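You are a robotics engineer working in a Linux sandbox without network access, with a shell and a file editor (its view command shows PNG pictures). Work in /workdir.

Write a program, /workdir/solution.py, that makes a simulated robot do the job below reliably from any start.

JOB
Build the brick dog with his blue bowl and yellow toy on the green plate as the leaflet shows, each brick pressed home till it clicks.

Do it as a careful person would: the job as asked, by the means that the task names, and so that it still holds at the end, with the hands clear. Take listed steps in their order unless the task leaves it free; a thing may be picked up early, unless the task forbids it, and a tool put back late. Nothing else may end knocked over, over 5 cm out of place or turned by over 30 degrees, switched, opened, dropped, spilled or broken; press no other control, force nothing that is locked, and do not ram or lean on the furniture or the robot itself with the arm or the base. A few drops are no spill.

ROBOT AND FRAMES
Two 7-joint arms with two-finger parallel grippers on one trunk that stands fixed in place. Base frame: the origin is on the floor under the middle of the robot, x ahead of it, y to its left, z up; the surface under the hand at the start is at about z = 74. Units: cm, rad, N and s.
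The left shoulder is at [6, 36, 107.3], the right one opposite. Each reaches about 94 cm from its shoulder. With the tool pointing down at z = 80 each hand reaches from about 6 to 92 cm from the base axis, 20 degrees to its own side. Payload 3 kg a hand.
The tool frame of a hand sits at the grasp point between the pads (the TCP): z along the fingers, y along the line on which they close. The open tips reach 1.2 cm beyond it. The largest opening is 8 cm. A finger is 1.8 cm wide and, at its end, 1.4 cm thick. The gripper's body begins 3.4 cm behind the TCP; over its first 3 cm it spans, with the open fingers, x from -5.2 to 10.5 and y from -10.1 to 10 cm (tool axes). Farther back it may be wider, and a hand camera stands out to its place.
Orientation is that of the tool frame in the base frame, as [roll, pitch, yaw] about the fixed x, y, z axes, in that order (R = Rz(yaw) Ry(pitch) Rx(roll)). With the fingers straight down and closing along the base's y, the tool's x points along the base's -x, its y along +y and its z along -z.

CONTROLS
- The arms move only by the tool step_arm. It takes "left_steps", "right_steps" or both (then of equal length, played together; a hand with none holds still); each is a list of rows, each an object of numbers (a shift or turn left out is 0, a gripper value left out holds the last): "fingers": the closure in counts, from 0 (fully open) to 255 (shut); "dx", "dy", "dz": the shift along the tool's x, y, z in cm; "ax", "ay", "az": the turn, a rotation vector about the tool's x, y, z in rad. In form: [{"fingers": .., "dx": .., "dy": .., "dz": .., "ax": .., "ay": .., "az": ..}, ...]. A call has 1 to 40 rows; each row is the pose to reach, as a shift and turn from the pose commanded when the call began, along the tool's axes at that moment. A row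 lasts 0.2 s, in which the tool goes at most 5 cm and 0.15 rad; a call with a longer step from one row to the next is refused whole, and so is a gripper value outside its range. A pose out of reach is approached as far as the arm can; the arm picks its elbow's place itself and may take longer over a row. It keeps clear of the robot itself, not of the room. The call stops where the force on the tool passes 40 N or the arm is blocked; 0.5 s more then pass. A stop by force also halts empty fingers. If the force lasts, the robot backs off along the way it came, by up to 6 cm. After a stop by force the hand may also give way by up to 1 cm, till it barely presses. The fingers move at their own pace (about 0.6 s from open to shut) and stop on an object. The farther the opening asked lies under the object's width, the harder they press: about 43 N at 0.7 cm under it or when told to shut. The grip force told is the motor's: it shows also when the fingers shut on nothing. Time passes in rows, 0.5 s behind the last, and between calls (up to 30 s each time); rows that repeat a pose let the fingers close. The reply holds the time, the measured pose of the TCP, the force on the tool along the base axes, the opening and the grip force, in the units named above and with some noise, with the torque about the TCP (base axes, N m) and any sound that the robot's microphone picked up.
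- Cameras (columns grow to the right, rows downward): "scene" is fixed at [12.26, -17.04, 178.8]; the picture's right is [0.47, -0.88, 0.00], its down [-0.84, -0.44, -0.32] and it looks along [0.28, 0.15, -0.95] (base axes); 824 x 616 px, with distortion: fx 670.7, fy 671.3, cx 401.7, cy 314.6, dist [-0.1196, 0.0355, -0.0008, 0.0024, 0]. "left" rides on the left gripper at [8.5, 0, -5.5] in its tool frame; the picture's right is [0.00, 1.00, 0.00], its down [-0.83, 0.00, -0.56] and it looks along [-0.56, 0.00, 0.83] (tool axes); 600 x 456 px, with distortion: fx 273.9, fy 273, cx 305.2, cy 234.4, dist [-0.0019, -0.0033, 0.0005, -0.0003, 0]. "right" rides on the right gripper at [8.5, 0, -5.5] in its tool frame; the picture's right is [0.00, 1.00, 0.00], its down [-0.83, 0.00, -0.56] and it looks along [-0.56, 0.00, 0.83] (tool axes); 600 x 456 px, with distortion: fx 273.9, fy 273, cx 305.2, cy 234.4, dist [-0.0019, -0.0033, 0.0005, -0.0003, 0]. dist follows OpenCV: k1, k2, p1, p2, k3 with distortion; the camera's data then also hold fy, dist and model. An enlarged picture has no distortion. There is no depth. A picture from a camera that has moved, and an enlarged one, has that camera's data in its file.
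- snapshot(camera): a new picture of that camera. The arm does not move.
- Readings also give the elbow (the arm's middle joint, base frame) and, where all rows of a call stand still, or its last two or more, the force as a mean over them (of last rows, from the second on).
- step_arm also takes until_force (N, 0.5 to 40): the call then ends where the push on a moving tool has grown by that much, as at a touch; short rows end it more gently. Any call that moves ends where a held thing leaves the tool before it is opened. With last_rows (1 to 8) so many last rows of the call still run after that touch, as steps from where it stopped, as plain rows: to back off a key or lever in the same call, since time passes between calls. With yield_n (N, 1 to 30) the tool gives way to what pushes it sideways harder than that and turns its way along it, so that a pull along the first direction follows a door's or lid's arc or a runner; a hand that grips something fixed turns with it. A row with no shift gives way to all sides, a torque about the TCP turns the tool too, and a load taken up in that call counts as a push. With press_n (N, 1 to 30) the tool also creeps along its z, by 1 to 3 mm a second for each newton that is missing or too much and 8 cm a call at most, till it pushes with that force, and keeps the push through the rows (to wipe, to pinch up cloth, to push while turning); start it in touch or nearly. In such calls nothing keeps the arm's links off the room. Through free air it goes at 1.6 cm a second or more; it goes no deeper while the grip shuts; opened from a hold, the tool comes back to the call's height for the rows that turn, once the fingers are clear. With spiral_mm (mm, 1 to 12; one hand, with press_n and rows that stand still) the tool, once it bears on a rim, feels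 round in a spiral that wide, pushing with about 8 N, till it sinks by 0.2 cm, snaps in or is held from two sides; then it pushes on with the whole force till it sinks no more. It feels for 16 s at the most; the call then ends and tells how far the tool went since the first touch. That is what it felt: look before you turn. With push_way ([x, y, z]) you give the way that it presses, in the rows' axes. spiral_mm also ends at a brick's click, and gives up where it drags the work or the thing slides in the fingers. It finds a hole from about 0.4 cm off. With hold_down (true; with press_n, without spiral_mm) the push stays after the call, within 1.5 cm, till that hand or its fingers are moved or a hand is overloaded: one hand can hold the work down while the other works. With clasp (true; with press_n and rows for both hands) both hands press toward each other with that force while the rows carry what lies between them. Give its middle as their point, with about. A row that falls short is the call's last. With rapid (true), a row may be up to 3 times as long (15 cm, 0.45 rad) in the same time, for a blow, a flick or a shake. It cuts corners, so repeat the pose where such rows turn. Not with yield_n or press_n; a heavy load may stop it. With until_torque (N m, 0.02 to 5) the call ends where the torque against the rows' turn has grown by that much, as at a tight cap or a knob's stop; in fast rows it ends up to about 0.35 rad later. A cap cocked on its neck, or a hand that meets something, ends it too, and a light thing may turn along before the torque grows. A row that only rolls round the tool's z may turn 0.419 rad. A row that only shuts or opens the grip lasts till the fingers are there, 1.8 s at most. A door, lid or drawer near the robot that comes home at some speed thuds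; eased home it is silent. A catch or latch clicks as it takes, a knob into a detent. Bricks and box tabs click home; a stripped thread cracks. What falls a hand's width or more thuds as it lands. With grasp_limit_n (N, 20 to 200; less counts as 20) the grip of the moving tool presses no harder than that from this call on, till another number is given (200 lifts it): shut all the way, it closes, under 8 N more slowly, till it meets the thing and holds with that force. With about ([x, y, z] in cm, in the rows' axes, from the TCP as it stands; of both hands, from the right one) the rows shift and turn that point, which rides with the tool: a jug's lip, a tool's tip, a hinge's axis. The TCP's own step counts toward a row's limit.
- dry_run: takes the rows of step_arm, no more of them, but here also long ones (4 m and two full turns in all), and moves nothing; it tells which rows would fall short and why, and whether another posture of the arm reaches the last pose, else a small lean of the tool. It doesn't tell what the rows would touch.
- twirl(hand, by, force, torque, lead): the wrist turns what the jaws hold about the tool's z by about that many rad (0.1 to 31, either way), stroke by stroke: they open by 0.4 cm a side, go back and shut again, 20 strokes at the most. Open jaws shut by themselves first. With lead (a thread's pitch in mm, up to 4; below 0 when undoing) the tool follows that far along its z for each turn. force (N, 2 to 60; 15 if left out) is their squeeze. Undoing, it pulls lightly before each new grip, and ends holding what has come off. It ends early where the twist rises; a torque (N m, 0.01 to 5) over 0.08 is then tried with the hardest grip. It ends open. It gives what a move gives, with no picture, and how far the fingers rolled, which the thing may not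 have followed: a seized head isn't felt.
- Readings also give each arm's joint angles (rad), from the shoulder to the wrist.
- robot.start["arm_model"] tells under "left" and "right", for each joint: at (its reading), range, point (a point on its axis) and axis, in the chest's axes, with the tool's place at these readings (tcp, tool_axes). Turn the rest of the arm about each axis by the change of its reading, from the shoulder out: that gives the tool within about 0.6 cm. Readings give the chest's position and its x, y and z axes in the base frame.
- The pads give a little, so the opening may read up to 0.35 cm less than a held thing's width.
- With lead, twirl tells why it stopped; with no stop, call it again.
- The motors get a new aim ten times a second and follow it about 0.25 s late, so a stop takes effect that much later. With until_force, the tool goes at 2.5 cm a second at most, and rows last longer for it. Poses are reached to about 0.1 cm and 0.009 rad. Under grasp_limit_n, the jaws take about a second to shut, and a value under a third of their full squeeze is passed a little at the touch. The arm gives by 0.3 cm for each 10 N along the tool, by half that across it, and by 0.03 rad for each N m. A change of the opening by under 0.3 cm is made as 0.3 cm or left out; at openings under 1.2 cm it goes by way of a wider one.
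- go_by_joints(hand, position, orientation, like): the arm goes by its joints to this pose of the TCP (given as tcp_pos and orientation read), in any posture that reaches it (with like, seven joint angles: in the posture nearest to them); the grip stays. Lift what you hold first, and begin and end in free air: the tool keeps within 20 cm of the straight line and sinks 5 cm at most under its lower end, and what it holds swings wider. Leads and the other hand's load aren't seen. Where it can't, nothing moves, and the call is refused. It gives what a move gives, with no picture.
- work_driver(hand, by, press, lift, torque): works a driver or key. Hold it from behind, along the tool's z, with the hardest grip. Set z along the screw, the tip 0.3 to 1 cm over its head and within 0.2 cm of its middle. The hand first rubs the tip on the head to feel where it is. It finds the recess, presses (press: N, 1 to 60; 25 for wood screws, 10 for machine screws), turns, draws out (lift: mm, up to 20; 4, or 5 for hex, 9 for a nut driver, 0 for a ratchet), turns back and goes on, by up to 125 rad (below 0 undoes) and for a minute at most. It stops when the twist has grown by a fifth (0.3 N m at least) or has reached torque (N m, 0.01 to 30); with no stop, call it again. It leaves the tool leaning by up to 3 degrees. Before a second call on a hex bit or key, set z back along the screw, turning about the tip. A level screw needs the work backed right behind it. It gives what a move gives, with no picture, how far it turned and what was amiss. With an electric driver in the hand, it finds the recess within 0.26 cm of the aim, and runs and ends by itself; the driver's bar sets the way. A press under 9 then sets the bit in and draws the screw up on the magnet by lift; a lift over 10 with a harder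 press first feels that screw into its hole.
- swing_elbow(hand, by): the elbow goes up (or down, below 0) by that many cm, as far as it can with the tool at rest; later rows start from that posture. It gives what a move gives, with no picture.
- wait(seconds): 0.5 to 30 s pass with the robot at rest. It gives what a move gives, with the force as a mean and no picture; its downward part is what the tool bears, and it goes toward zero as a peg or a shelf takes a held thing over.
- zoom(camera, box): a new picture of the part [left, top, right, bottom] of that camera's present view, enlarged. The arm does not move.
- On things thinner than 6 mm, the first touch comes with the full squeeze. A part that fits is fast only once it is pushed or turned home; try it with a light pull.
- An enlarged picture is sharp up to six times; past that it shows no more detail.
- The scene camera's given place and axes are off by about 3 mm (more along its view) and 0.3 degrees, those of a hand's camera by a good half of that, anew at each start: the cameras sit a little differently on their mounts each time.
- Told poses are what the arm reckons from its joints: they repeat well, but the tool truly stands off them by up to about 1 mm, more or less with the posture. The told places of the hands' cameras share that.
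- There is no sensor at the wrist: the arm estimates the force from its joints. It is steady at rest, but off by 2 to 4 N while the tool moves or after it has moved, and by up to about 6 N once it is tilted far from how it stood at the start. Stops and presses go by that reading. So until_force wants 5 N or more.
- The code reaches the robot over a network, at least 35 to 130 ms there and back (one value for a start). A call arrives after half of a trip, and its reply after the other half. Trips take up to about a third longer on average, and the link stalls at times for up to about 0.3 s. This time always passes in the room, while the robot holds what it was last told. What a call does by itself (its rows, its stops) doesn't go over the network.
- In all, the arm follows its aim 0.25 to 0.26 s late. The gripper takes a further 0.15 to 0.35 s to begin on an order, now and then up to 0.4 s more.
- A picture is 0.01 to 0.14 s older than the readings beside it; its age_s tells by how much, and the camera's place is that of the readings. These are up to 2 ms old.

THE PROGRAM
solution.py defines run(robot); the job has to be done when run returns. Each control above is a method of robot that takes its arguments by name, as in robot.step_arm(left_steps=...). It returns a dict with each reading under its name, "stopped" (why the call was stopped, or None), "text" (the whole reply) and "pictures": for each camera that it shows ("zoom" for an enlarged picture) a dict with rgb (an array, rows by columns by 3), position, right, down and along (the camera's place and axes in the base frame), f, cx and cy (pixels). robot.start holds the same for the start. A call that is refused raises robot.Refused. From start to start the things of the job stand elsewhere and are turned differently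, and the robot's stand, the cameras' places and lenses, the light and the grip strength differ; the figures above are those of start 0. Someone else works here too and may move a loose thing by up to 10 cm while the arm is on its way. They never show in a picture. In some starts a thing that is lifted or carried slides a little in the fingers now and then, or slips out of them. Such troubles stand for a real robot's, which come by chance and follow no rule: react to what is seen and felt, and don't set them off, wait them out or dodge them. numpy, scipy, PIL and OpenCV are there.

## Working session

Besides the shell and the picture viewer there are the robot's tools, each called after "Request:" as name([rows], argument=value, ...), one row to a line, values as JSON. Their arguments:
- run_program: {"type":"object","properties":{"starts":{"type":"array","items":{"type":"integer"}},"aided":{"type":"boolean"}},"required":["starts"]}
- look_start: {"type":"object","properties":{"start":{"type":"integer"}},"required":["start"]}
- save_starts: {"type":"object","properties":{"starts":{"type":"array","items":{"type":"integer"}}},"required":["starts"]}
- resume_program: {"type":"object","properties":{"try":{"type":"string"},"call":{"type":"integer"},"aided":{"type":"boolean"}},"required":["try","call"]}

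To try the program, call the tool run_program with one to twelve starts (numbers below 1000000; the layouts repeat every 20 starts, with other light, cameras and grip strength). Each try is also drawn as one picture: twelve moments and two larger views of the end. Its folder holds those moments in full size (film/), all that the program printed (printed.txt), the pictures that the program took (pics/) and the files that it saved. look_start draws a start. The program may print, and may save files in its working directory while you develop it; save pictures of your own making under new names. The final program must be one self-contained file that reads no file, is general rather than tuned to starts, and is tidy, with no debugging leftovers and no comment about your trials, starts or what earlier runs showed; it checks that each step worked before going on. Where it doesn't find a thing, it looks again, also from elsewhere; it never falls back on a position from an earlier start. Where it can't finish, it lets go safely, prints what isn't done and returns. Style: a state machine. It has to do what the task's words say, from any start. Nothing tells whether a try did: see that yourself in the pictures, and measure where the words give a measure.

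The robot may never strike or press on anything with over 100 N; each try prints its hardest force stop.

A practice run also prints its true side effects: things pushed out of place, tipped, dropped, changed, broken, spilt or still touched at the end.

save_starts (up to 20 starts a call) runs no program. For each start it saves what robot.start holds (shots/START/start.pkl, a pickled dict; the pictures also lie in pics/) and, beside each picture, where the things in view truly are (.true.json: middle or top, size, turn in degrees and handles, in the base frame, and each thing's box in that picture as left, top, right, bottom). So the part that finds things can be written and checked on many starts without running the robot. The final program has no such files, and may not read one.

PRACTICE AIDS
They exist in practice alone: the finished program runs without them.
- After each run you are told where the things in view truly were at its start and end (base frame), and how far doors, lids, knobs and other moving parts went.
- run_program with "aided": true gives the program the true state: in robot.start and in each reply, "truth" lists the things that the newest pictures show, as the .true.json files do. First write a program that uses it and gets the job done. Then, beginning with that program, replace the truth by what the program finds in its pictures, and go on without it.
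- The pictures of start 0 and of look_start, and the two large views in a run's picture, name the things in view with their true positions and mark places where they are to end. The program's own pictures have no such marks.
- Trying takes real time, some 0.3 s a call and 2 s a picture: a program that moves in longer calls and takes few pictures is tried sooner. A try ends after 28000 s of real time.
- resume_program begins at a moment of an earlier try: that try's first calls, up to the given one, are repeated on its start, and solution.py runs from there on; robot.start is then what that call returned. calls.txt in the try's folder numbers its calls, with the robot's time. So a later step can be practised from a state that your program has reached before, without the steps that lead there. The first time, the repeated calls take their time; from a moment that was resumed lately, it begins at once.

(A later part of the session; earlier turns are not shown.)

```bash
cd /workdir && cat src/a_base.py src/b_shape.py src/c_view.py
```

```text
"""Builds the brick dog, his bowl and his toy on the green plate.

Lengths are in cm, angles in rad, forces in N. Poses are 4x4 matrices.
"""
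from collections import Counter, namedtuple
from enum import Enum, auto
from functools import lru_cache
from itertools import product

import cv2
import numpy as np
from scipy.ndimage import distance_transform_edt
from scipy.spatial.transform import Rotation

# ---------------------------------------------------------------- the kit and the leaflet

TABLE = 74.0
PITCH = 1.6
BRICK, PLATE = 1.92, 0.64
PLAY = 0.04
STUD_HEIGHT, STUD_RADIUS, HOLE_RADIUS = 0.425, 0.47, 0.289

# A kind of part: its studs along the dog, its studs across him and its height.
Kind = namedtuple("Kind", "colour along across height")
# A part in the model: its first column and row on the plate, and the height of its underside.
Step = namedtuple("Step", "kind column row level")

BASE = Step(Kind("green", 12, 6, PLATE), 0, 0, 0.0)
STEPS = (
    Step(Kind("white", 2, 2, BRICK), 1, 2, PLATE),
    Step(Kind("white", 2, 2, BRICK), 7, 2, PLATE),
    Step(Kind("yellow", 2, 2, BRICK), 10, 0, PLATE),
    Step(Kind("blue", 2, 2, BRICK), 10, 4, PLATE),
    Step(Kind("orange", 2, 2, PLATE), 10, 4, PLATE + BRICK),
    Step(Kind("brown", 8, 2, PLATE), 1, 2, PLATE + BRICK),
    Step(Kind("brown", 4, 2, BRICK), 1, 2, 2 * PLATE + BRICK),
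    Step(Kind("white", 2, 2, BRICK), 5, 2, 2 * PLATE + BRICK),
    Step(Kind("brown", 2, 2, BRICK), 7, 2, 2 * PLATE + BRICK),
    Step(Kind("black", 2, 2, PLATE), 3, 2, 2 * PLATE + 2 * BRICK),
    Step(Kind("red", 2, 2, PLATE), 7, 2, 2 * PLATE + 2 * BRICK),
    Step(Kind("brown", 1, 2, BRICK), 1, 2, 2 * PLATE + 2 * BRICK),
    Step(Kind("beige", 3, 2, BRICK), 7, 2, 3 * PLATE + 2 * BRICK),
    Step(Kind("white", 1, 2, PLATE), 1, 2, 2 * PLATE + 3 * BRICK),
    Step(Kind("black", 1, 2, PLATE), 9, 2, 3 * PLATE + 3 * BRICK),
    Step(Kind("brown", 2, 2, BRICK), 7, 2, 3 * PLATE + 3 * BRICK),
    Step(Kind("black", 1, 2, BRICK), 7, 2, 3 * PLATE + 4 * BRICK),
)
KINDS = tuple(dict.fromkeys(step.kind for step in STEPS))


def name_of(kind):
    small, large = sorted((kind.along, kind.across))
    return f"{kind.colour} {small}x{large} {'brick' if kind.height == BRICK else 'plate'}"


def size_of(kind):
    return np.array([kind.along * PITCH - PLAY, kind.across * PITCH - PLAY, kind.height])


def seat_of(step):
    """The middle of the part's underside, from the middle of the green plate's underside."""
    return np.array([(step.column + (step.kind.along - BASE.kind.along) / 2) * PITCH,
                     (step.row + (step.kind.across - BASE.kind.across) / 2) * PITCH, step.level])


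# ---------------------------------------------------------------- poses

def pose_of(position=(0, 0, 0), turn=(0, 0, 0)):
    pose = np.eye(4)
    pose[:3, :3] = Rotation.from_rotvec(turn).as_matrix()
    pose[:3, 3] = position
    return pose


def flat_pose(x, y, z, yaw):
    return pose_of((x, y, z), (0, 0, yaw))


def inverse(pose):
    result = np.eye(4)
    result[:3, :3] = pose[:3, :3].T
    result[:3, 3] = -pose[:3, :3].T @ pose[:3, 3]
    return result


def apply(pose, points):
    return np.asarray(points) @ pose[:3, :3].T + pose[:3, 3]


def offset(origin, pose):
    """The shift and the turn that lead from one pose to another, in the axes of the first."""
    relative = inverse(origin) @ pose
    return np.r_[relative[:3, 3], Rotation.from_matrix(relative[:3, :3]).as_rotvec()]


def moved(pose, change):
    return pose @ pose_of(change[:3], change[3:])


def shifted(pose, shift):
    return pose_of(shift) @ pose


def raised(pose, height):
    return shifted(pose, (0, 0, height))


def distance(pose, other):
    return float(np.linalg.norm(pose[:3, 3] - other[:3, 3]))


def yaw_of(pose):
    return float(np.arctan2(pose[1, 0], pose[0, 0]))


def levelled(pose):
    return flat_pose(*pose[:2, 3], TABLE, yaw_of(pose))


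def hand_pose(position, heading, lean=0.0):
    """The tool pointing down, its camera looking along the heading; a lean above 0 lifts the camera."""
    return pose_of(position, (0, 0, heading)) @ pose_of(turn=(0, np.pi + lean, 0))


def heading_of(tool):
    return float(np.arctan2(-tool[0, 1], tool[1, 1]))


def wrap(angle, period=2 * np.pi):
    return (angle + period / 2) % period - period / 2


def corners_of(low, high):
    return np.array([[x, y, z] for x in (low[0], high[0]) for y in (low[1], high[1])
                     for z in (low[2], high[2])], float)


# ---------------------------------------------------------------- shapes

def circle(count):
    angles = (np.arange(count) + 0.5) * 2 * np.pi / count
    return np.c_[np.cos(angles), np.sin(angles), np.zeros(count)]


class Shape:
    """Parts joined to one body, with points along the edges that a camera can see."""

    BOX, HOLE, RING = range(3)

    def __init__(self, parts):
        self.kinds = [kind for kind, _ in parts]
        self.boxes, studs, samples = [], [], []
        for index, (kind, seat) in enumerate(parts):
            size = size_of(kind) - [0, 0, PLAY]
            low = np.asarray(seat) - size * [0.5, 0.5, 0] + [0, 0, PLAY]
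            self.boxes.append((low, low + size))
            own = np.array([[(i - (kind.along - 1) / 2) * PITCH, (j - (kind.across - 1) / 2) * PITCH, kind.height]
                            for i in range(kind.along) for j in range(kind.across)]) + seat
            studs.append(own)
            for points, tangents, sort in [*self._box_edges(low, size), *self._stud_edges(own)]:
                samples.append(np.c_[points, tangents, np.tile((index, sort), (len(points), 1))])
        self.studs = np.concatenate(studs)
        samples = np.concatenate(samples)
        self.points, self.tangents = samples[:, :3], samples[:, 3:6]
        self.owner, self.sort = samples[:, 6].astype(int), samples[:, 7].astype(int)
        tops = self.studs[:, None] + circle(8) * STUD_RADIUS + [0, 0, STUD_HEIGHT - 0.02]
        self.outline = np.concatenate([*(corners_of(*box) for box in self.boxes), tops.reshape(-1, 3)])

    @classmethod
    def _box_edges(cls, low, size):
        for axis, way in enumerate(np.eye(3)):
            count = max(3, int(size[axis] / 0.16))
            run = np.outer((np.arange(count) + 0.5) / count * size[axis], way)
            for corner in np.unique(corners_of(low, low + size * (1 - way)), axis=0):
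                yield corner + run, np.tile(way, (count, 1)), cls.BOX

    @classmethod
    def _stud_edges(cls, studs):
        spokes = circle(14)
        tangents = np.tile(np.cross([0, 0, 1], spokes), (len(studs), 1))
        for radius, rounding, sort in ((HOLE_RADIUS, 0, cls.HOLE), (STUD_RADIUS, 0.015, cls.RING)):
            points = studs[:, None] + spokes * radius + [0, 0, STUD_HEIGHT - rounding]
            yield points.reshape(-1, 3), tangents, sort

    def hides(self, points, eye):
        """Which of the points the body hides from the eye; all in the body's frame."""
        rays = eye - points
        rays[np.abs(rays) < 1e-9] = 1e-9
        hidden = np.zeros(len(points), bool)
        for low, high in self.boxes:
            a, b = (low + 0.008 - points) / rays, (high - 0.008 - points) / rays
            hidden |= np.maximum(np.minimum(a, b).max(1), 0) < np.minimum(np.maximum(a, b).min(1), 1)
        left = np.flatnonzero(~hidden)
        start, ray = points[left, None], rays[left, None]
        a = (self.studs[:, 2] - start[..., 2]) / ray[..., 2]
        b = a + (STUD_HEIGHT - 0.02) / ray[..., 2]
        first, last = np.maximum(np.minimum(a, b), 0), np.minimum(np.maximum(a, b), 1)
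        to_stud = self.studs[:, :2] - start[..., :2]
        nearest = np.clip((to_stud * ray[..., :2]).sum(-1) / (ray[..., :2] ** 2).sum(-1), first, last)
        miss = np.linalg.norm(to_stud - nearest[..., None] * ray[..., :2], axis=-1)
        hidden[left] = ((first < last) & (miss < STUD_RADIUS)).any(1)
        return hidden


@lru_cache(maxsize=None)
def part_shape(kind):
    return Shape([(kind, np.zeros(3))])


@lru_cache(maxsize=None)
def model_shape(count):
    """The green plate with the first so many parts on it."""
    return Shape([(step.kind, seat_of(step)) for step in (BASE, *STEPS[:count])])


def finger_boxes(opening):
    """The pads and the links above them, as boxes in the tool's frame."""
    half = opening / 2
    for side in (-1, 1):
        yield corners_of((-1.0, side * (half - 0.12), -0.6), (0.95, side * (half + 1.6), 1.22))
        yield corners_of((-1.05, side * (half + 0.6), -1.6), (1.05, side * (half + 2.1), 0.0))
        yield corners_of((-1.15, side * (half + 0.4), -3.4), (1.15, side * (half + 2.8), -1.2))


def box_points(low, high, step=0.7):
    """Points all over the faces of a box."""
    axes = [np.linspace(a, b, int(abs(b - a) / step) + 2) for a, b in zip(low, high)]
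    grid = np.stack(np.meshgrid(*axes, indexing="ij"), -1)
    outer = np.ones(grid.shape[:3], bool)
    outer[1:-1, 1:-1, 1:-1] = False
    return grid[outer]


HAND_BODY = np.concatenate([
    box_points((-2.4, -10.3, -7.0), (2.4, 10.3, -3.4)),
    box_points((-3.3, -10.3, -11.0), (3.3, 10.3, -7.0), 1.5),
    box_points((-5.3, -1.9, -8.0), (-2.4, 1.9, -4.0)),
    box_points((2.4, -1.5, -10.0), (10.8, 1.5, -4.3)),
    *(circle(40) * radius + [0, 0, z] for radius, z in ((10.0, -11.0), (10.0, -16.0), (7.0, -22.0))),
])
FINGER = np.concatenate([
    box_points((-0.9, 0.0, -0.4), (0.9, 1.4, 1.2), 0.45),
    box_points((-0.9, 0.0, -1.1), (0.9, 2.0, -0.7), 0.45),
    box_points((-1.1, 1.0, -3.4), (1.1, 2.6, -1.5)),
])


def hand_points(opening):
    """Points all over the hand, in the tool's frame."""
    finger = FINGER + [0, opening / 2, 0]
    return np.concatenate([HAND_BODY, finger, finger * [1, -1, 1]])


# ---------------------------------------------------------------- pictures

class View:
    """A picture without distortion, with the pose of its camera and a mask of what is not to be used."""

    def __init__(self, picture, correction=np.eye(4)):
        rgb = np.ascontiguousarray(picture["rgb"])
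        self.focal, self.middle = float(picture["f"]), np.array([picture["cx"], picture["cy"]], float)
        if picture.get("dist") is not None:
            ideal = np.array([[self.focal, 0, self.middle[0]], [0, self.focal, self.middle[1]], [0, 0, 1]])
            lens = ideal.copy()
            lens[1, 1] = picture.get("fy", self.focal)
            maps = cv2.initUndistortRectifyMap(lens, np.asarray(picture["dist"], float), None, ideal,
                                               rgb.shape[1::-1], cv2.CV_32FC1)
            rgb = cv2.remap(rgb, *maps, cv2.INTER_LINEAR, borderMode=cv2.BORDER_REPLICATE)
        self.rgb = rgb
        self.size = np.array(rgb.shape[1::-1])
        self.told = camera_pose(picture)
        self.pose = self.told @ correction
        self.blocked = np.zeros(rgb.shape[:2], np.uint8)
        self.smooth = cv2.GaussianBlur(rgb.astype(np.float32), (0, 0), 0.9)

    @property
    def eye(self):
        return self.pose[:3, 3]

    def project(self, points):
        local = apply(inverse(self.pose), points)
        return self.middle + self.focal * local[..., :2] / np.maximum(local[..., 2:], 0.5)

    def on_level(self, pixels, z):
        """Where the rays through these pixels meet a level plane."""
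        flat = (np.asarray(pixels, float) - self.middle) / self.focal
        rays = np.concatenate([flat, np.ones_like(flat[..., :1])], -1) @ self.pose[:3, :3].T
        return self.eye + rays * (z - self.eye[2]) / np.minimum(rays[..., 2:], -0.02)

    def scale_at(self, point):
        """Pixels to a centimetre at that point."""
        return self.focal / max(1.0, self.depths(point))

    def silhouette(self, points, grow=0):
        mask = np.zeros_like(self.blocked)
        hull = cv2.convexHull(np.clip(self.project(points), -60000, 60000).astype(np.float32))
        hull = np.round(hull * 8).astype(np.int32)
        cv2.fillConvexPoly(mask, hull, 1, shift=3)
        if grow:
            cv2.polylines(mask, [hull], True, 1, 2 * grow + 1, shift=3)
        return mask

    def depths(self, points):
        return apply(inverse(self.pose), points)[..., 2]

    def silhouette_ahead(self, corners, grow=0):
        """The silhouette of a convex body that may reach behind the camera."""
        depths = self.depths(corners) - 4.0
        ahead, behind = depths > 0, depths <= 0
        shares = depths[ahead, None] / (depths[ahead, None] - depths[behind])
        cuts = corners[ahead, None] + shares[..., None] * (corners[behind] - corners[ahead, None])
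        points = np.concatenate([corners[ahead], cuts.reshape(-1, 3)])
        return self.silhouette(points, grow) if len(points) > 2 else np.zeros_like(self.blocked)

    def block(self, points, grow=2):
        self.blocked |= self.silhouette(points, grow)

    def shows(self, pixels, margin=3):
        inside = ((pixels >= margin) & (pixels < self.size - 1 - margin)).all(-1)
        columns, rows = np.moveaxis(np.clip(np.round(pixels), 0, self.size - 1).astype(int), -1, 0)
        return inside & (self.blocked[rows, columns] == 0)

    def shows_whole(self, mask):
        return self.shows(pixels_of(cv2.dilate(np.uint8(mask), np.ones((5, 5), np.uint8))), 1).all()

    def sample(self, image, pixels):
        return cv2.remap(image, pixels.astype(np.float32), None, cv2.INTER_LINEAR, borderMode=cv2.BORDER_REPLICATE)


def camera_pose(picture):
    pose = np.eye(4)
    axes = np.column_stack([picture["right"], picture["down"], picture["along"]])
    pose[:3, :3] = Rotation.from_matrix(axes).as_matrix()
    pose[:3, 3] = picture["position"]
    return pose


# ---------------------------------------------------------------- fitting a shape to the edges in pictures

Fit = namedtuple("Fit", "pose support count information")


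class Edges:
    """The edge points of a shape that one view shows."""

    def __init__(self, view, shape, pose, owners=None, most=1500):
        self.view = view
        chosen = np.flatnonzero(view.shows(view.project(apply(pose, shape.points))))
        if owners is not None:
            chosen = chosen[np.isin(shape.owner[chosen], owners)]
        chosen = chosen[~shape.hides(shape.points[chosen], apply(inverse(pose), view.eye))]
        if len(chosen) > most:
            chosen = chosen[np.linspace(0, len(chosen) - 1, most).astype(int)]
        self.points, self.tangents = shape.points[chosen], shape.tangents[chosen]
        self.owner, self.sort = shape.owner[chosen], shape.sort[chosen]
        self.scale = view.scale_at(apply(pose, self.points.mean(0))) if len(chosen) else 1.0

    def project(self, pose):
        """The points in the picture and the normals of their edges."""
        pixels = self.view.project(apply(pose, self.points))
        way = self.view.project(apply(pose, self.points + 0.01 * self.tangents)) - pixels
        way /= np.maximum(np.linalg.norm(way, axis=1, keepdims=True), 1e-9)
        return pixels, way[:, ::-1] * [1, -1]

    def slopes(self, pixels, normals, reach):
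        """How steeply the colour changes along each normal, from -reach to reach pixels, and the grain there."""
        steps = np.arange(-reach - 1, reach + 2)
        profile = self.view.sample(self.view.smooth, pixels[:, None] + steps[:, None] * normals[:, None])
        return np.linalg.norm(profile[:, 2:] - profile[:, :-2], axis=-1), 2.0 + 0.02 * profile[:, 1:-1].mean(-1)

    def match(self, pixels, normals, width):
        """For each point the distance to the likeliest edge within about that width, and its strength."""
        reach = int(np.ceil(2.2 * width)) + 1
        slopes, grain = self.slopes(pixels, normals, reach)
        steps = np.arange(-reach + 1, reach)
        inner = slopes[:, 1:-1]
        peaks = inner / grain[:, 1:-1] * ((inner >= slopes[:, :-2]) & (inner > slopes[:, 2:]))
        best = (np.sqrt(peaks) * np.exp(-0.5 * (steps / width) ** 2)).argmax(1)
        rows = np.arange(len(best))
        before, at, after = (slopes[rows, best + k] for k in range(3))
        between = np.clip(0.5 * (before - after) / np.minimum(before - 2 * at + after, -1e-6), -0.5, 0.5)
        strength = peaks[rows, best]
        return steps[best] + between, np.clip((strength - 0.8) / 2.5, 0, 1)

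    def jacobian(self, pose, pixels, normals):
        return np.column_stack([
            ((self.view.project(apply(moved(pose, 1e-4 * unit), self.points)) - pixels) * normals).sum(1) / 1e-4
            for unit in np.eye(6)])

    def agreement(self, pose):
        """For each point, from 0 to 1, how plainly the picture has an edge there."""
        tolerance = max(1.0, 0.035 * self.scale)
        miss, strength = self.match(*self.project(pose), 1.5 * tolerance)
        return strength * np.exp(-0.5 * (miss / tolerance) ** 2)


def fit_edges(views, shape, guess, spread, reach=0.25, prior=None):
    """Moves the shape from the guess till its edges lie on those in the views.

    spread: how far the pose may stand off the prior (the guess by default), along and about its own axes.
    """
    pose, prior = guess, guess if prior is None else prior
    stiffness = np.diag(1 / np.square(spread))
    information, sets = np.zeros((6, 6)), []
    for round_, width in enumerate(np.geomspace(reach, 0.025, 8)):
        if round_ in (0, 4):
            sets = [edges for edges in (Edges(view, shape, pose) for view in views) if len(edges.points) > 10]
        if not sets:
            return Fit(guess, 0.0, 0, information)
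        slopes, misses, strengths, widths = [], [], [], []
        for edges in sets:
            pixels, normals = edges.project(pose)
            in_pixels = max(1.2, width * edges.scale)
            miss, strength = edges.match(pixels, normals, in_pixels)
            slopes.append(edges.jacobian(pose, pixels, normals))
            misses.append(miss)
            strengths.append(strength)
            widths.append(np.full(len(miss), in_pixels))
        slopes, misses, strengths, widths = map(np.concatenate, (slopes, misses, strengths, widths))
        away, change = offset(prior, pose), np.zeros(6)
        for _ in range(4):
            weights = strengths / (1 + ((misses - slopes @ change) / (0.5 * widths)) ** 2) ** 2 / widths ** 2 / 4
            information = slopes.T @ (slopes * weights[:, None])
            change = np.linalg.solve(information + stiffness, slopes.T @ (weights * misses) - stiffness @ away)
        pose = moved(pose, change)
    agreement = np.concatenate([edges.agreement(pose) for edges in sets])
    return Fit(pose, float(agreement.mean()), len(agreement), information)
```

```bash
cd /workdir && cat src/d_find.py src/e_model.py src/f_room.py
```

```text
# ---------------------------------------------------------------- colours

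# Each colour against the table's, in logarithms: red over green, blue over green, brightness. A colour is given
# as it looks in full light, in the shade and with a sheen on it.
COLOURS = {
    "white": [(0.21, -0.13, 0.4), (0.21, -0.13, -0.3)],
    "black": [(0.21, -0.11, -2.3), (0.12, -0.06, -1.4)],
    "beige": [(0.3, -0.38, 0.3), (0.36, -0.52, -0.5)],
    "yellow": [(0.55, -1.4, -0.2), (0.68, -1.75, -1.0), (0.45, -0.9, 0.1)],
    "orange": [(0.95, -1.15, -0.35), (1.25, -1.35, -1.0), (0.7, -0.7, 0.05)],
    "brown": [(0.8, -0.65, -1.1), (0.68, -0.42, -1.9), (0.5, -0.33, -0.85)],
    "red": [(2.05, -0.23, -1.2), (1.4, -0.2, -1.7), (1.2, -0.18, -0.5)],
    "blue": [(-0.7, 0.78, -0.9), (-0.35, 0.8, -1.7), (-0.3, 0.4, -0.4)],
    "green": [(-1.05, -0.95, -1.0), (-0.6, -0.65, -1.8), (-0.35, -0.4, -0.4)],
}
COLOUR_NAMES = list(COLOURS)
COLOUR_WEIGHTS = np.float32([1.0, 1.0, 0.22])


def colour_distances(tints):
    """For each tint, how far it lies from each of the colours."""
    return np.stack([np.min([np.square((tints - np.float32(look)) * COLOUR_WEIGHTS).sum(-1) for look in looks], 0)
                     for looks in COLOURS.values()], -1) ** 0.5


class Tints:
    """A view's pixels against the table's colour: which show bare table, and the colours of the others."""

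    def __init__(self, view, table_tint=None):
        self.view = view
        tone = np.log(view.smooth + 8)
        tints = np.dstack([tone[..., 0] - tone[..., 1], tone[..., 2] - tone[..., 1], tone.mean(-1)])
        red, blue, light = np.moveaxis(tints, -1, 0)
        likely = (view.blocked == 0) & (light > 3.9) & (blue - red > 0.11) & (blue - red < 0.7) & (blue > -0.08)
        if table_tint is not None:
            likely &= np.hypot(red - table_tint[0], blue - table_tint[1]) < 0.1
        if likely.mean() > 0.02:
            table_tint = np.median(tints[likely], 0)
        self.table_tint = (-0.2, 0.08, 4.9) if table_tint is None else table_tint
        tints -= np.float32(self.table_tint)
        apart = np.hypot(red, blue)
        light -= self._smoothed(light, (apart < 0.07) & (light > -1.2) & (view.blocked == 0))
        self.tints = tints
        shadow = (light < -0.15) & (light > -1.0) & (apart < 0.11 - 0.14 * light)
        self.bare = ((apart < 0.115) & (light > -1.0) | shadow) & (view.blocked == 0)
        self.filled = cv2.morphologyEx((~self.bare & (view.blocked == 0)).astype(np.uint8), cv2.MORPH_OPEN,
                                       np.ones((3, 3), np.uint8)) > 0
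        self.labels = np.full(view.blocked.shape, -1, np.int8)
        self.labels[self.filled] = colour_distances(tints[self.filled]).argmin(-1)

    @staticmethod
    def _smoothed(values, known):
        small = [cv2.resize(np.float32(layer), None, fx=0.125, fy=0.125, interpolation=cv2.INTER_AREA)
                 for layer in (values * known, known)]
        total, weight = (cv2.GaussianBlur(layer, (0, 0), 3) + 0.02 * cv2.GaussianBlur(layer, (0, 0), 12)
                         for layer in small)
        return cv2.resize(total / (weight + 1e-4), values.shape[::-1])

    def of(self, colour):
        return self.labels == COLOUR_NAMES.index(colour)

    def blobs(self, wanted):
        """The connected patches that are no bare table, within a mask, each with its pixels to a centimetre."""
        count, labels, stats, middles = cv2.connectedComponentsWithStats(np.uint8(self.filled & wanted), connectivity=4)
        for index in range(1, count):
            scale = self.view.scale_at(self.view.on_level(middles[index], TABLE + 1))
            if stats[index, cv2.CC_STAT_AREA] > 1.5 * scale ** 2:
                patch = filled_in(labels == index)
                thick = cv2.distanceTransform(np.pad(np.uint8(patch), 1), cv2.DIST_L2, 3).max() > 0.5 * scale + 0.5
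                if thick and self.of("green")[patch].mean() < 0.5:
                    yield patch, scale

    def pieces(self, whole, scale):
        """A patch cut up by its colours, or nothing if it has but one."""
        size = max(3, int(0.45 * scale)) | 1
        present = [index for index in np.unique(self.labels[whole]) if index >= 0]
        votes = np.array([cv2.blur(np.float32((self.labels == index) & whole), (size, size)) for index in present])
        winner = np.where(whole, votes.argmax(0), -1)
        seeds = np.zeros(whole.shape, np.int32)
        for index in range(len(present)):
            core = cv2.erode(np.uint8(winner == index), np.ones((size, size), np.uint8))
            count, labels, stats, _ = cv2.connectedComponentsWithStats(core)
            for piece in range(1, count):
                if stats[piece, cv2.CC_STAT_AREA] > 0.9 * scale ** 2:
                    seeds[cv2.dilate(np.uint8(labels == piece), np.ones((size, size), np.uint8)) > 0] = seeds.max() + 1
        if seeds.max() < 2:
            return []
        nearest = seeds[tuple(distance_transform_edt(seeds == 0, return_distances=False, return_indices=True))]
        return [whole & (nearest == index) for index in range(1, seeds.max() + 1)]

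    def colour_costs(self, mask):
        """How far the middle tint under the mask lies from each colour."""
        tint = np.median(self.tints[mask], 0)
        return dict(zip(COLOUR_NAMES, colour_distances(tint)))


def filled_in(mask):
    contours, _ = cv2.findContours(mask.astype(np.uint8), cv2.RETR_EXTERNAL, cv2.CHAIN_APPROX_SIMPLE)
    return cv2.drawContours(np.zeros(mask.shape, np.uint8), contours, -1, 1, cv2.FILLED) > 0


def pixels_of(mask):
    return np.argwhere(mask)[:, ::-1].astype(float)


# ---------------------------------------------------------------- loose parts

class Thing:
    """Something that lies on the table: a part of a known kind, or, with no kind, a lump to keep clear of."""

    def __init__(self, kind, pose, outline, score=0.0):
        self.kind, self.pose, self.outline, self.score = kind, pose, outline, score
        self.inspected = False

    @property
    def centre(self):
        return (self.outline.min(0) + self.outline.max(0)) / 2

    @property
    def upright(self):
        return self.kind is not None and self.pose[2, 2] > 0.97


def part_at(kind, pose, score=1.0):
    return Thing(kind, pose, apply(pose, part_shape(kind).outline), score)


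def rests_of(kind):
    """The ways a part can lie on a level surface through the origin, each with its period in yaw."""
    period = np.pi / 2 if kind.along == kind.across else np.pi
    ways = [((0, 0, 0), period), ((np.pi, 0, 0), period), ((np.pi / 2, 0, 0), 2 * np.pi)]
    if kind.along != kind.across:
        ways.append(((0, np.pi / 2, 0), 2 * np.pi))
    for turn, period in ways:
        points = apply(pose_of(turn=turn), np.r_[part_shape(kind).outline, [[0, 0, 0]]])
        low, high = points.min(0), points.max(0)
        yield pose_of((-(low[0] + high[0]) / 2, -(low[1] + high[1]) / 2, -low[2]), turn), period


def match_outline(view, mask, outline, period, level):
    """The level pose in which the outline best covers the mask, and how far it then is off, in cm."""
    ways = circle(32)[:, :2]
    hull = cv2.convexHull(np.float32(pixels_of(mask)))[:, 0]
    reaches = (hull @ ways.T).max(0) + 0.5
    yaws = np.arange(0, period, np.radians(3))
    turned = np.einsum("aij,nj->ani", Rotation.from_rotvec(np.outer(yaws, [0, 0, 1])).as_matrix(), outline)
    half_height = outline[:, 2].max() / 2
    middles = np.tile(view.on_level(hull.mean(0), level + half_height), (len(yaws), 1))
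    for _ in range(3):
        places = middles - [0, 0, half_height]
        misses = reaches - (view.project(turned + places[:, None]) @ ways.T).max(1)
        shifts = 2 * misses @ ways / len(ways)
        middles = view.on_level(view.project(middles) + shifts, level + half_height)
    errors = np.abs(misses - shifts @ ways.T).mean(1) / view.scale_at(middles[0])
    best = errors.argmin()
    return flat_pose(*middles[best, :2], level, yaws[best]), errors[best]


def overlap(mask, other):
    return (mask & other).sum() / max(1, (mask | other).sum())


def stud_evidence(view, kind, pose):
    """How plainly, from 0 to 1, the view shows the studs of a part in that pose."""
    edges = Edges(view, part_shape(kind), pose)
    studs = edges.sort != Shape.BOX
    return float(edges.agreement(pose)[studs].mean()) if studs.sum() > 10 else 0.0


def recognise(tints, mask):
    """The part that best explains the mask, or None. Where studs show on its top, it stands upright."""
    costs = tints.colour_costs(mask)
    least = min(costs.values())
    handicaps = {kind: 0.5 * (costs[kind.colour] - least) for kind in KINDS if costs[kind.colour] < least + 0.25}
    upright = best_part(tints.view, mask, handicaps, slice(0, 1))
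    if upright and upright.score > 0.65 and stud_evidence(tints.view, upright.kind, upright.pose) > 0.35:
        return upright
    tumbled = best_part(tints.view, mask, handicaps, slice(1, None))
    if tumbled and tumbled.score > (upright.score + 0.15 if upright else 0.7):
        return tumbled
    return upright


def best_part(view, mask, handicaps, rests):
    guesses = []
    for kind, handicap in handicaps.items():
        for rest, period in list(rests_of(kind))[rests]:
            pose, error = match_outline(view, mask, apply(rest, part_shape(kind).outline), period, TABLE)
            guesses.append((error + 0.5 * handicap, kind, pose @ rest))
    guesses.sort(key=lambda guess: guess[0])
    parts = []
    for error, kind, pose in guesses[:3]:
        if error < min(0.45, guesses[0][0] + 0.12):
            shape, upward = part_shape(kind), np.abs(pose[2, :3])
            fit = fit_edges([view], shape, pose, np.r_[0.4 - 0.3 * upward, 0.004 + 0.15 * upward], reach=0.15)
            covered = overlap(mask, view.silhouette(apply(fit.pose, shape.outline)) > 0)
            parts.append(part_at(kind, fit.pose, covered + 0.5 * fit.support - 0.5 - handicaps[kind]))
    return max((part for part in parts if part.score > 0.55), key=lambda part: part.score, default=None)


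def lump_of(view, mask):
    """Room enough for whatever the mask shows, if it is no higher than a brick."""
    hull = cv2.convexHull(np.float32(pixels_of(mask)))[:, 0]
    foot = view.on_level(hull, TABLE + 0.6)[:, :2]
    outline = np.concatenate([np.c_[foot, np.full(len(foot), z)] for z in (TABLE, TABLE + BRICK + STUD_HEIGHT)])
    return Thing(None, flat_pose(*foot.mean(0), TABLE, 0), outline)


# ---------------------------------------------------------------- the table and the leaflet

class Plan:
    """What the views show of the table's top, on a grid in the base frame."""

    CELL, ORIGIN, SIZE = 0.25, np.array([10.0, -105.0]), (440, 800)

    def __init__(self, all_tints):
        cells = np.dstack(np.meshgrid(*(np.arange(n) for n in self.SIZE), indexing="ij"))
        self.places = np.dstack([self.ORIGIN + cells * self.CELL, np.full(self.SIZE, TABLE)])
        self.bare, self.white = np.zeros(self.SIZE, bool), np.zeros(self.SIZE, bool)
        for tints in all_tints:
            pixels = tints.view.project(self.places)
            seen = tints.view.shows(pixels)
            self.bare |= seen & (tints.view.sample(np.float32(tints.bare), pixels) > 0.5)
            self.white |= seen & (tints.view.sample(np.float32(tints.of("white")), pixels) > 0.5)
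        self.bare = largest_patch(cv2.morphologyEx(np.uint8(self.bare), cv2.MORPH_OPEN, np.ones((5, 5), np.uint8)))

    def table(self):
        """The outline of the table."""
        return cv2.convexHull(np.float32(self.places[self.bare][:, :2]))[:, 0]

    def leaflet(self):
        """The pose of the middle of the leaflet's lower edge, with x pointing behind it, or None."""
        inside = np.zeros(self.SIZE, np.uint8)
        cv2.fillConvexPoly(inside, np.int32((self.table() - self.ORIGIN) / self.CELL)[:, ::-1], 1)
        inside = cv2.erode(inside, np.ones((21, 21), np.uint8)) > 0
        paper = largest_patch(self.white & ~self.bare & inside)
        rim = self.places[paper & (cv2.dilate(np.uint8(self.bare), np.ones((3, 3), np.uint8)) > 0)][:, :2]
        if len(rim) < 60:
            return None
        best = (0,)
        for yaw in np.radians(np.arange(-55, 55, 0.5)):
            depth = rim @ [np.cos(yaw), np.sin(yaw)]
            counts = np.convolve(np.bincount(np.int32((depth - depth.min()) / 0.25)), np.ones(3), "same")
            best = max(best, (counts.max(), yaw, depth.min() + (counts.argmax() + 0.5) * 0.25))
        _, yaw, depth = best
        back, side = np.array([np.cos(yaw), np.sin(yaw)]), np.array([-np.sin(yaw), np.cos(yaw)])
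        along = rim[np.abs(rim @ back - depth) < 0.8] @ side
        if np.ptp(along) < 25:
            return None
        return flat_pose(*(back * (depth - 0.6) + side * (along.min() + along.max()) / 2), TABLE, yaw)


def largest_patch(mask):
    count, labels, stats, _ = cv2.connectedComponentsWithStats(np.uint8(mask))
    return labels == 1 + stats[1:, cv2.CC_STAT_AREA].argmax() if count > 1 else np.zeros(mask.shape, bool)


LEAFLET_SLOPE = 26.6 / 13.2
LEAFLET = np.array([[x, y, z] for x, z in ((0, 0), (13.2, 26.6), (19.5, 26.6), (19.5, 0)) for y in (-21.2, 21.2)])


# ---------------------------------------------------------------- the green plate and what is built on it

def paint_model(view, pose, count):
    """For each pixel the number of the model's part that shows there: 0 for the plate, -1 for none."""
    owners = np.full(view.blocked.shape, -1, np.int8)
    boxes = model_shape(count).boxes
    eye = apply(inverse(pose), view.eye)
    for index in sorted(range(len(boxes)), key=lambda i: (round(boxes[i][0][2], 1), -abs(sum(boxes[i])[0] / 2 - eye[0]))):
        low, high = boxes[index]
        owners[view.silhouette(apply(pose, corners_of(low, high + [0, 0, 0.15]))) > 0] = index
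    return owners


STEP_COLOURS = np.int8([COLOUR_NAMES.index(step.kind.colour) for step in (BASE, *STEPS)])


def colour_agreement(tints, pose, count):
    """How well, from 0 to 1, the view's colours agree with the model in that pose, and on how many cm^2."""
    owners = paint_model(tints.view, pose, count)
    expected = (owners >= 0) & (tints.view.blocked == 0)
    same = expected & (tints.labels == STEP_COLOURS[owners])
    total = (expected | tints.of("green")).sum()
    share = (0.6 * same.sum() + 0.4 * (expected & tints.filled).sum()) / max(1, total)
    return share, total / tints.view.scale_at(pose[:3, 3]) ** 2


def plate_guesses(tints):
    """Poses in which the plate would cover the green that the view shows."""
    green = cv2.morphologyEx(np.uint8(tints.of("green")), cv2.MORPH_OPEN, np.ones((3, 3), np.uint8)) > 0
    green &= largest_patch(cv2.dilate(np.uint8(green), np.ones((15, 15), np.uint8)))
    if green.sum() < 400:
        return
    places = tints.view.on_level(pixels_of(green), TABLE + PLATE)[:, :2]
    middle, extent, angle = cv2.minAreaRect(np.float32(places))
    for quarter in range(4):
        seen = flat_pose(*middle, TABLE, np.radians(angle) + quarter * np.pi / 2)
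        spare = (size_of(BASE.kind)[:2] - (extent[::-1] if quarter % 2 else extent)) / 2
        if spare.min() > -1.5:
            for x in {-spare[0], spare[0]} if abs(spare[0]) > 0.3 else {0}:
                for y in {-spare[1], spare[1]} if abs(spare[1]) > 0.3 else {0}:
                    yield seen @ pose_of((x, y, 0))


def fit_model(views, count, guess, reach):
    return fit_edges(views, model_shape(count), guess, (1, 1, 0.12, 0.004, 0.004, 0.2), reach, levelled(guess))


def find_model(tints, count, known=None):
    """The fit of the model in the view, or None. The studs repeat, so the colours choose among the likely poses."""
    def agreement(pose):
        return colour_agreement(tints, pose, count)[0]

    guesses = sorted(plate_guesses(tints), key=agreement, reverse=True)[:2]
    fits = [] if known is None else [fit_model([tints.view], count, known, 0.3)]
    for guess in guesses:
        if fits and distance(guess, fits[0].pose) < 0.6 and abs(wrap(yaw_of(guess) - yaw_of(fits[0].pose))) < 0.06:
            break
        fits.append(fit_model([tints.view], count, guess, 0.45))
    marks = [agreement(fit.pose) + 0.3 * fit.support for fit in fits]
    if known is not None and distance(fits[0].pose, known) < 0.6:
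        marks[0] += 0.02
    best = fits[int(np.argmax(marks))] if fits else None
    return best if best and best.support > 0.3 and agreement(best.pose) > 0.7 else None


def studs_under(count):
    """How many studs that step's part goes onto."""
    step = STEPS[count]
    local = model_shape(count).studs - seat_of(step)
    return int((np.abs(local) < size_of(step.kind) * [0.5, 0.5, 0.1]).all(1).sum())


# ---------------------------------------------------------------- the part in the fingers

def fit_load(view, kind, expected):
    return fit_edges([view], part_shape(kind), expected, (0.3, 0.2, 0.12, 0.004, 0.006, 0.006), 0.25)


# ---------------------------------------------------------------- what stands where

class Room:
    """The table, the leaflet, the model and the loose things, as last seen."""

    def __init__(self):
        self.table = self.leaflet = self.model = None
        self.built = 0
        self.things = []

    def block_surroundings(self, view):
        """Masks out all that is off the table or behind the leaflet."""
        view.blocked |= 1 - view.silhouette_ahead(np.c_[self.table, np.full(len(self.table), TABLE)])
        if self.leaflet is not None:
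            view.blocked |= view.silhouette_ahead(apply(self.leaflet, LEAFLET), 2)

    def inset(self, place):
        """How far the place lies inside the table's edge."""
        return cv2.pointPolygonTest(self.table, (float(place[0]), float(place[1])), True)

    def model_mask(self, tints):
        grow = 2 * int(0.2 * tints.view.scale_at(self.model[:3, 3])) + 3
        model = paint_model(tints.view, self.model, self.built) >= 0
        return cv2.dilate(np.uint8(model), np.ones((grow, grow), np.uint8)) > 0

    def unexplained(self, tints):
        """Forgets the things that the view shows to be gone; gives the patches that no known thing accounts for."""
        view = tints.view
        model = self.model_mask(tints)
        explained = model.copy()
        for thing in list(self.things):
            pixels = view.project(thing.outline)
            in_view = view.shows(pixels).mean()
            if in_view == 0 or view.depths(thing.outline).min() < 2:
                continue
            shown = (view.silhouette(thing.outline) > 0) & (view.blocked == 0) & ~model
            scale = view.scale_at(thing.centre)
            filled = tints.filled[shown].mean() if shown.sum() > 1.5 * scale ** 2 else 1.0
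            if in_view == 1 and (filled < 0.7 or thing.kind is None) or in_view > 0.5 and filled < 0.25:
                self.things.remove(thing)
            else:
                explained |= view.silhouette(thing.outline, int(0.45 * scale) + 1) > 0
        return list(tints.blobs(~explained))

    def read(self, tints, wanted):
        """Takes note of the things in the patches that reach into the mask, and gives them."""
        view = tints.view
        found = []
        for whole, scale in tints.blobs(~self.model_mask(tints)):
            if not (whole & wanted).any():
                continue
            part = recognise(tints, whole) if view.shows_whole(whole) else None
            pieces = tints.pieces(whole, scale) if part is None or part.score < 0.75 else []
            parts = [recognise(tints, piece) if view.shows_whole(piece) else None for piece in pieces]
            if any(other and other.score > (part.score if part else 0) for other in parts):
                found += [other or lump_of(view, piece) for other, piece in zip(parts, pieces) if (piece & wanted).any()]
            else:
                found.append(part or lump_of(view, whole))
        return [thing for thing in found if self.add(thing)]

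    def add(self, thing):
        """A part takes the place of what was thought to lie there; a lump does not push out a part."""
        near = [other for other in self.things if np.linalg.norm((other.centre - thing.centre)[:2]) < 1.6]
        if thing.kind is None and any(other.kind for other in near):
            return False
        thing.inspected = any(other.inspected for other in near)
        self.things = [other for other in self.things if other not in near] + [thing]
        return True


class Relief:
    """The height of everything on the table round some places."""

    CELL, BORDER = 0.2, 22.0

    def __init__(self, room, places, built, ignored=None):
        places = np.atleast_2d(places)[:, :2]
        self.origin = places.min(0) - self.BORDER
        self.size = np.int32((np.ptp(places, axis=0) + 2 * self.BORDER) / self.CELL)
        self.heights = np.zeros(self.size, np.float32)
        self.grown = {}
        solids = [thing.outline for thing in room.things if thing is not ignored]
        if built is not None:
            solids += [apply(room.model, corners_of(low, high + [0, 0, STUD_HEIGHT]))
                       for low, high in model_shape(built).boxes]
        for solid in sorted(solids, key=lambda points: points[:, 2].max()):
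            hull = cv2.convexHull(np.float32((solid[:, 1::-1] - self.origin[::-1]) / self.CELL))
            cv2.fillConvexPoly(self.heights, np.int32(np.round(hull * 8)), solid[:, 2].max() - TABLE, shift=3)
        if room.leaflet is not None:
            x, y = (self.origin[axis] - room.leaflet[axis, 3] + np.arange(self.size[axis]) * self.CELL for axis in (0, 1))
            back, side = (np.add.outer(x * room.leaflet[0, axis], y * room.leaflet[1, axis]) for axis in (0, 1))
            depth, half, top = LEAFLET.max(0)
            paper = np.clip(back * LEAFLET_SLOPE, 0, top) * (back < depth + 1) * (np.abs(side) < half + 1)
            self.heights = np.maximum(self.heights, np.float32(paper))

    def gaps(self, points, margin):
        """How far each point lies over whatever is within the margin of it."""
        if margin not in self.grown:
            size = 2 * round(margin / self.CELL) + 1
            wide = cv2.dilate(self.heights, cv2.getStructuringElement(cv2.MORPH_ELLIPSE, (size, size)))
            self.grown[margin] = TABLE + wide + 0.5 * margin * (wide > 0)
        cells = np.clip(np.int32(np.round((points[..., :2] - self.origin) / self.CELL)), 0, self.size - 1)
        return points[..., 2] - self.grown[margin][cells[..., 0], cells[..., 1]]

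    def crowding(self, points):
        """A cost for how near the points come to anything; infinite where they would touch."""
        for margin, cost in ((1.2, 0.0), (0.8, 0.5), (0.4, 2.0), (0.2, 6.0)):
            if self.gaps(points, margin).min() > 0:
                return cost
        return np.inf
```

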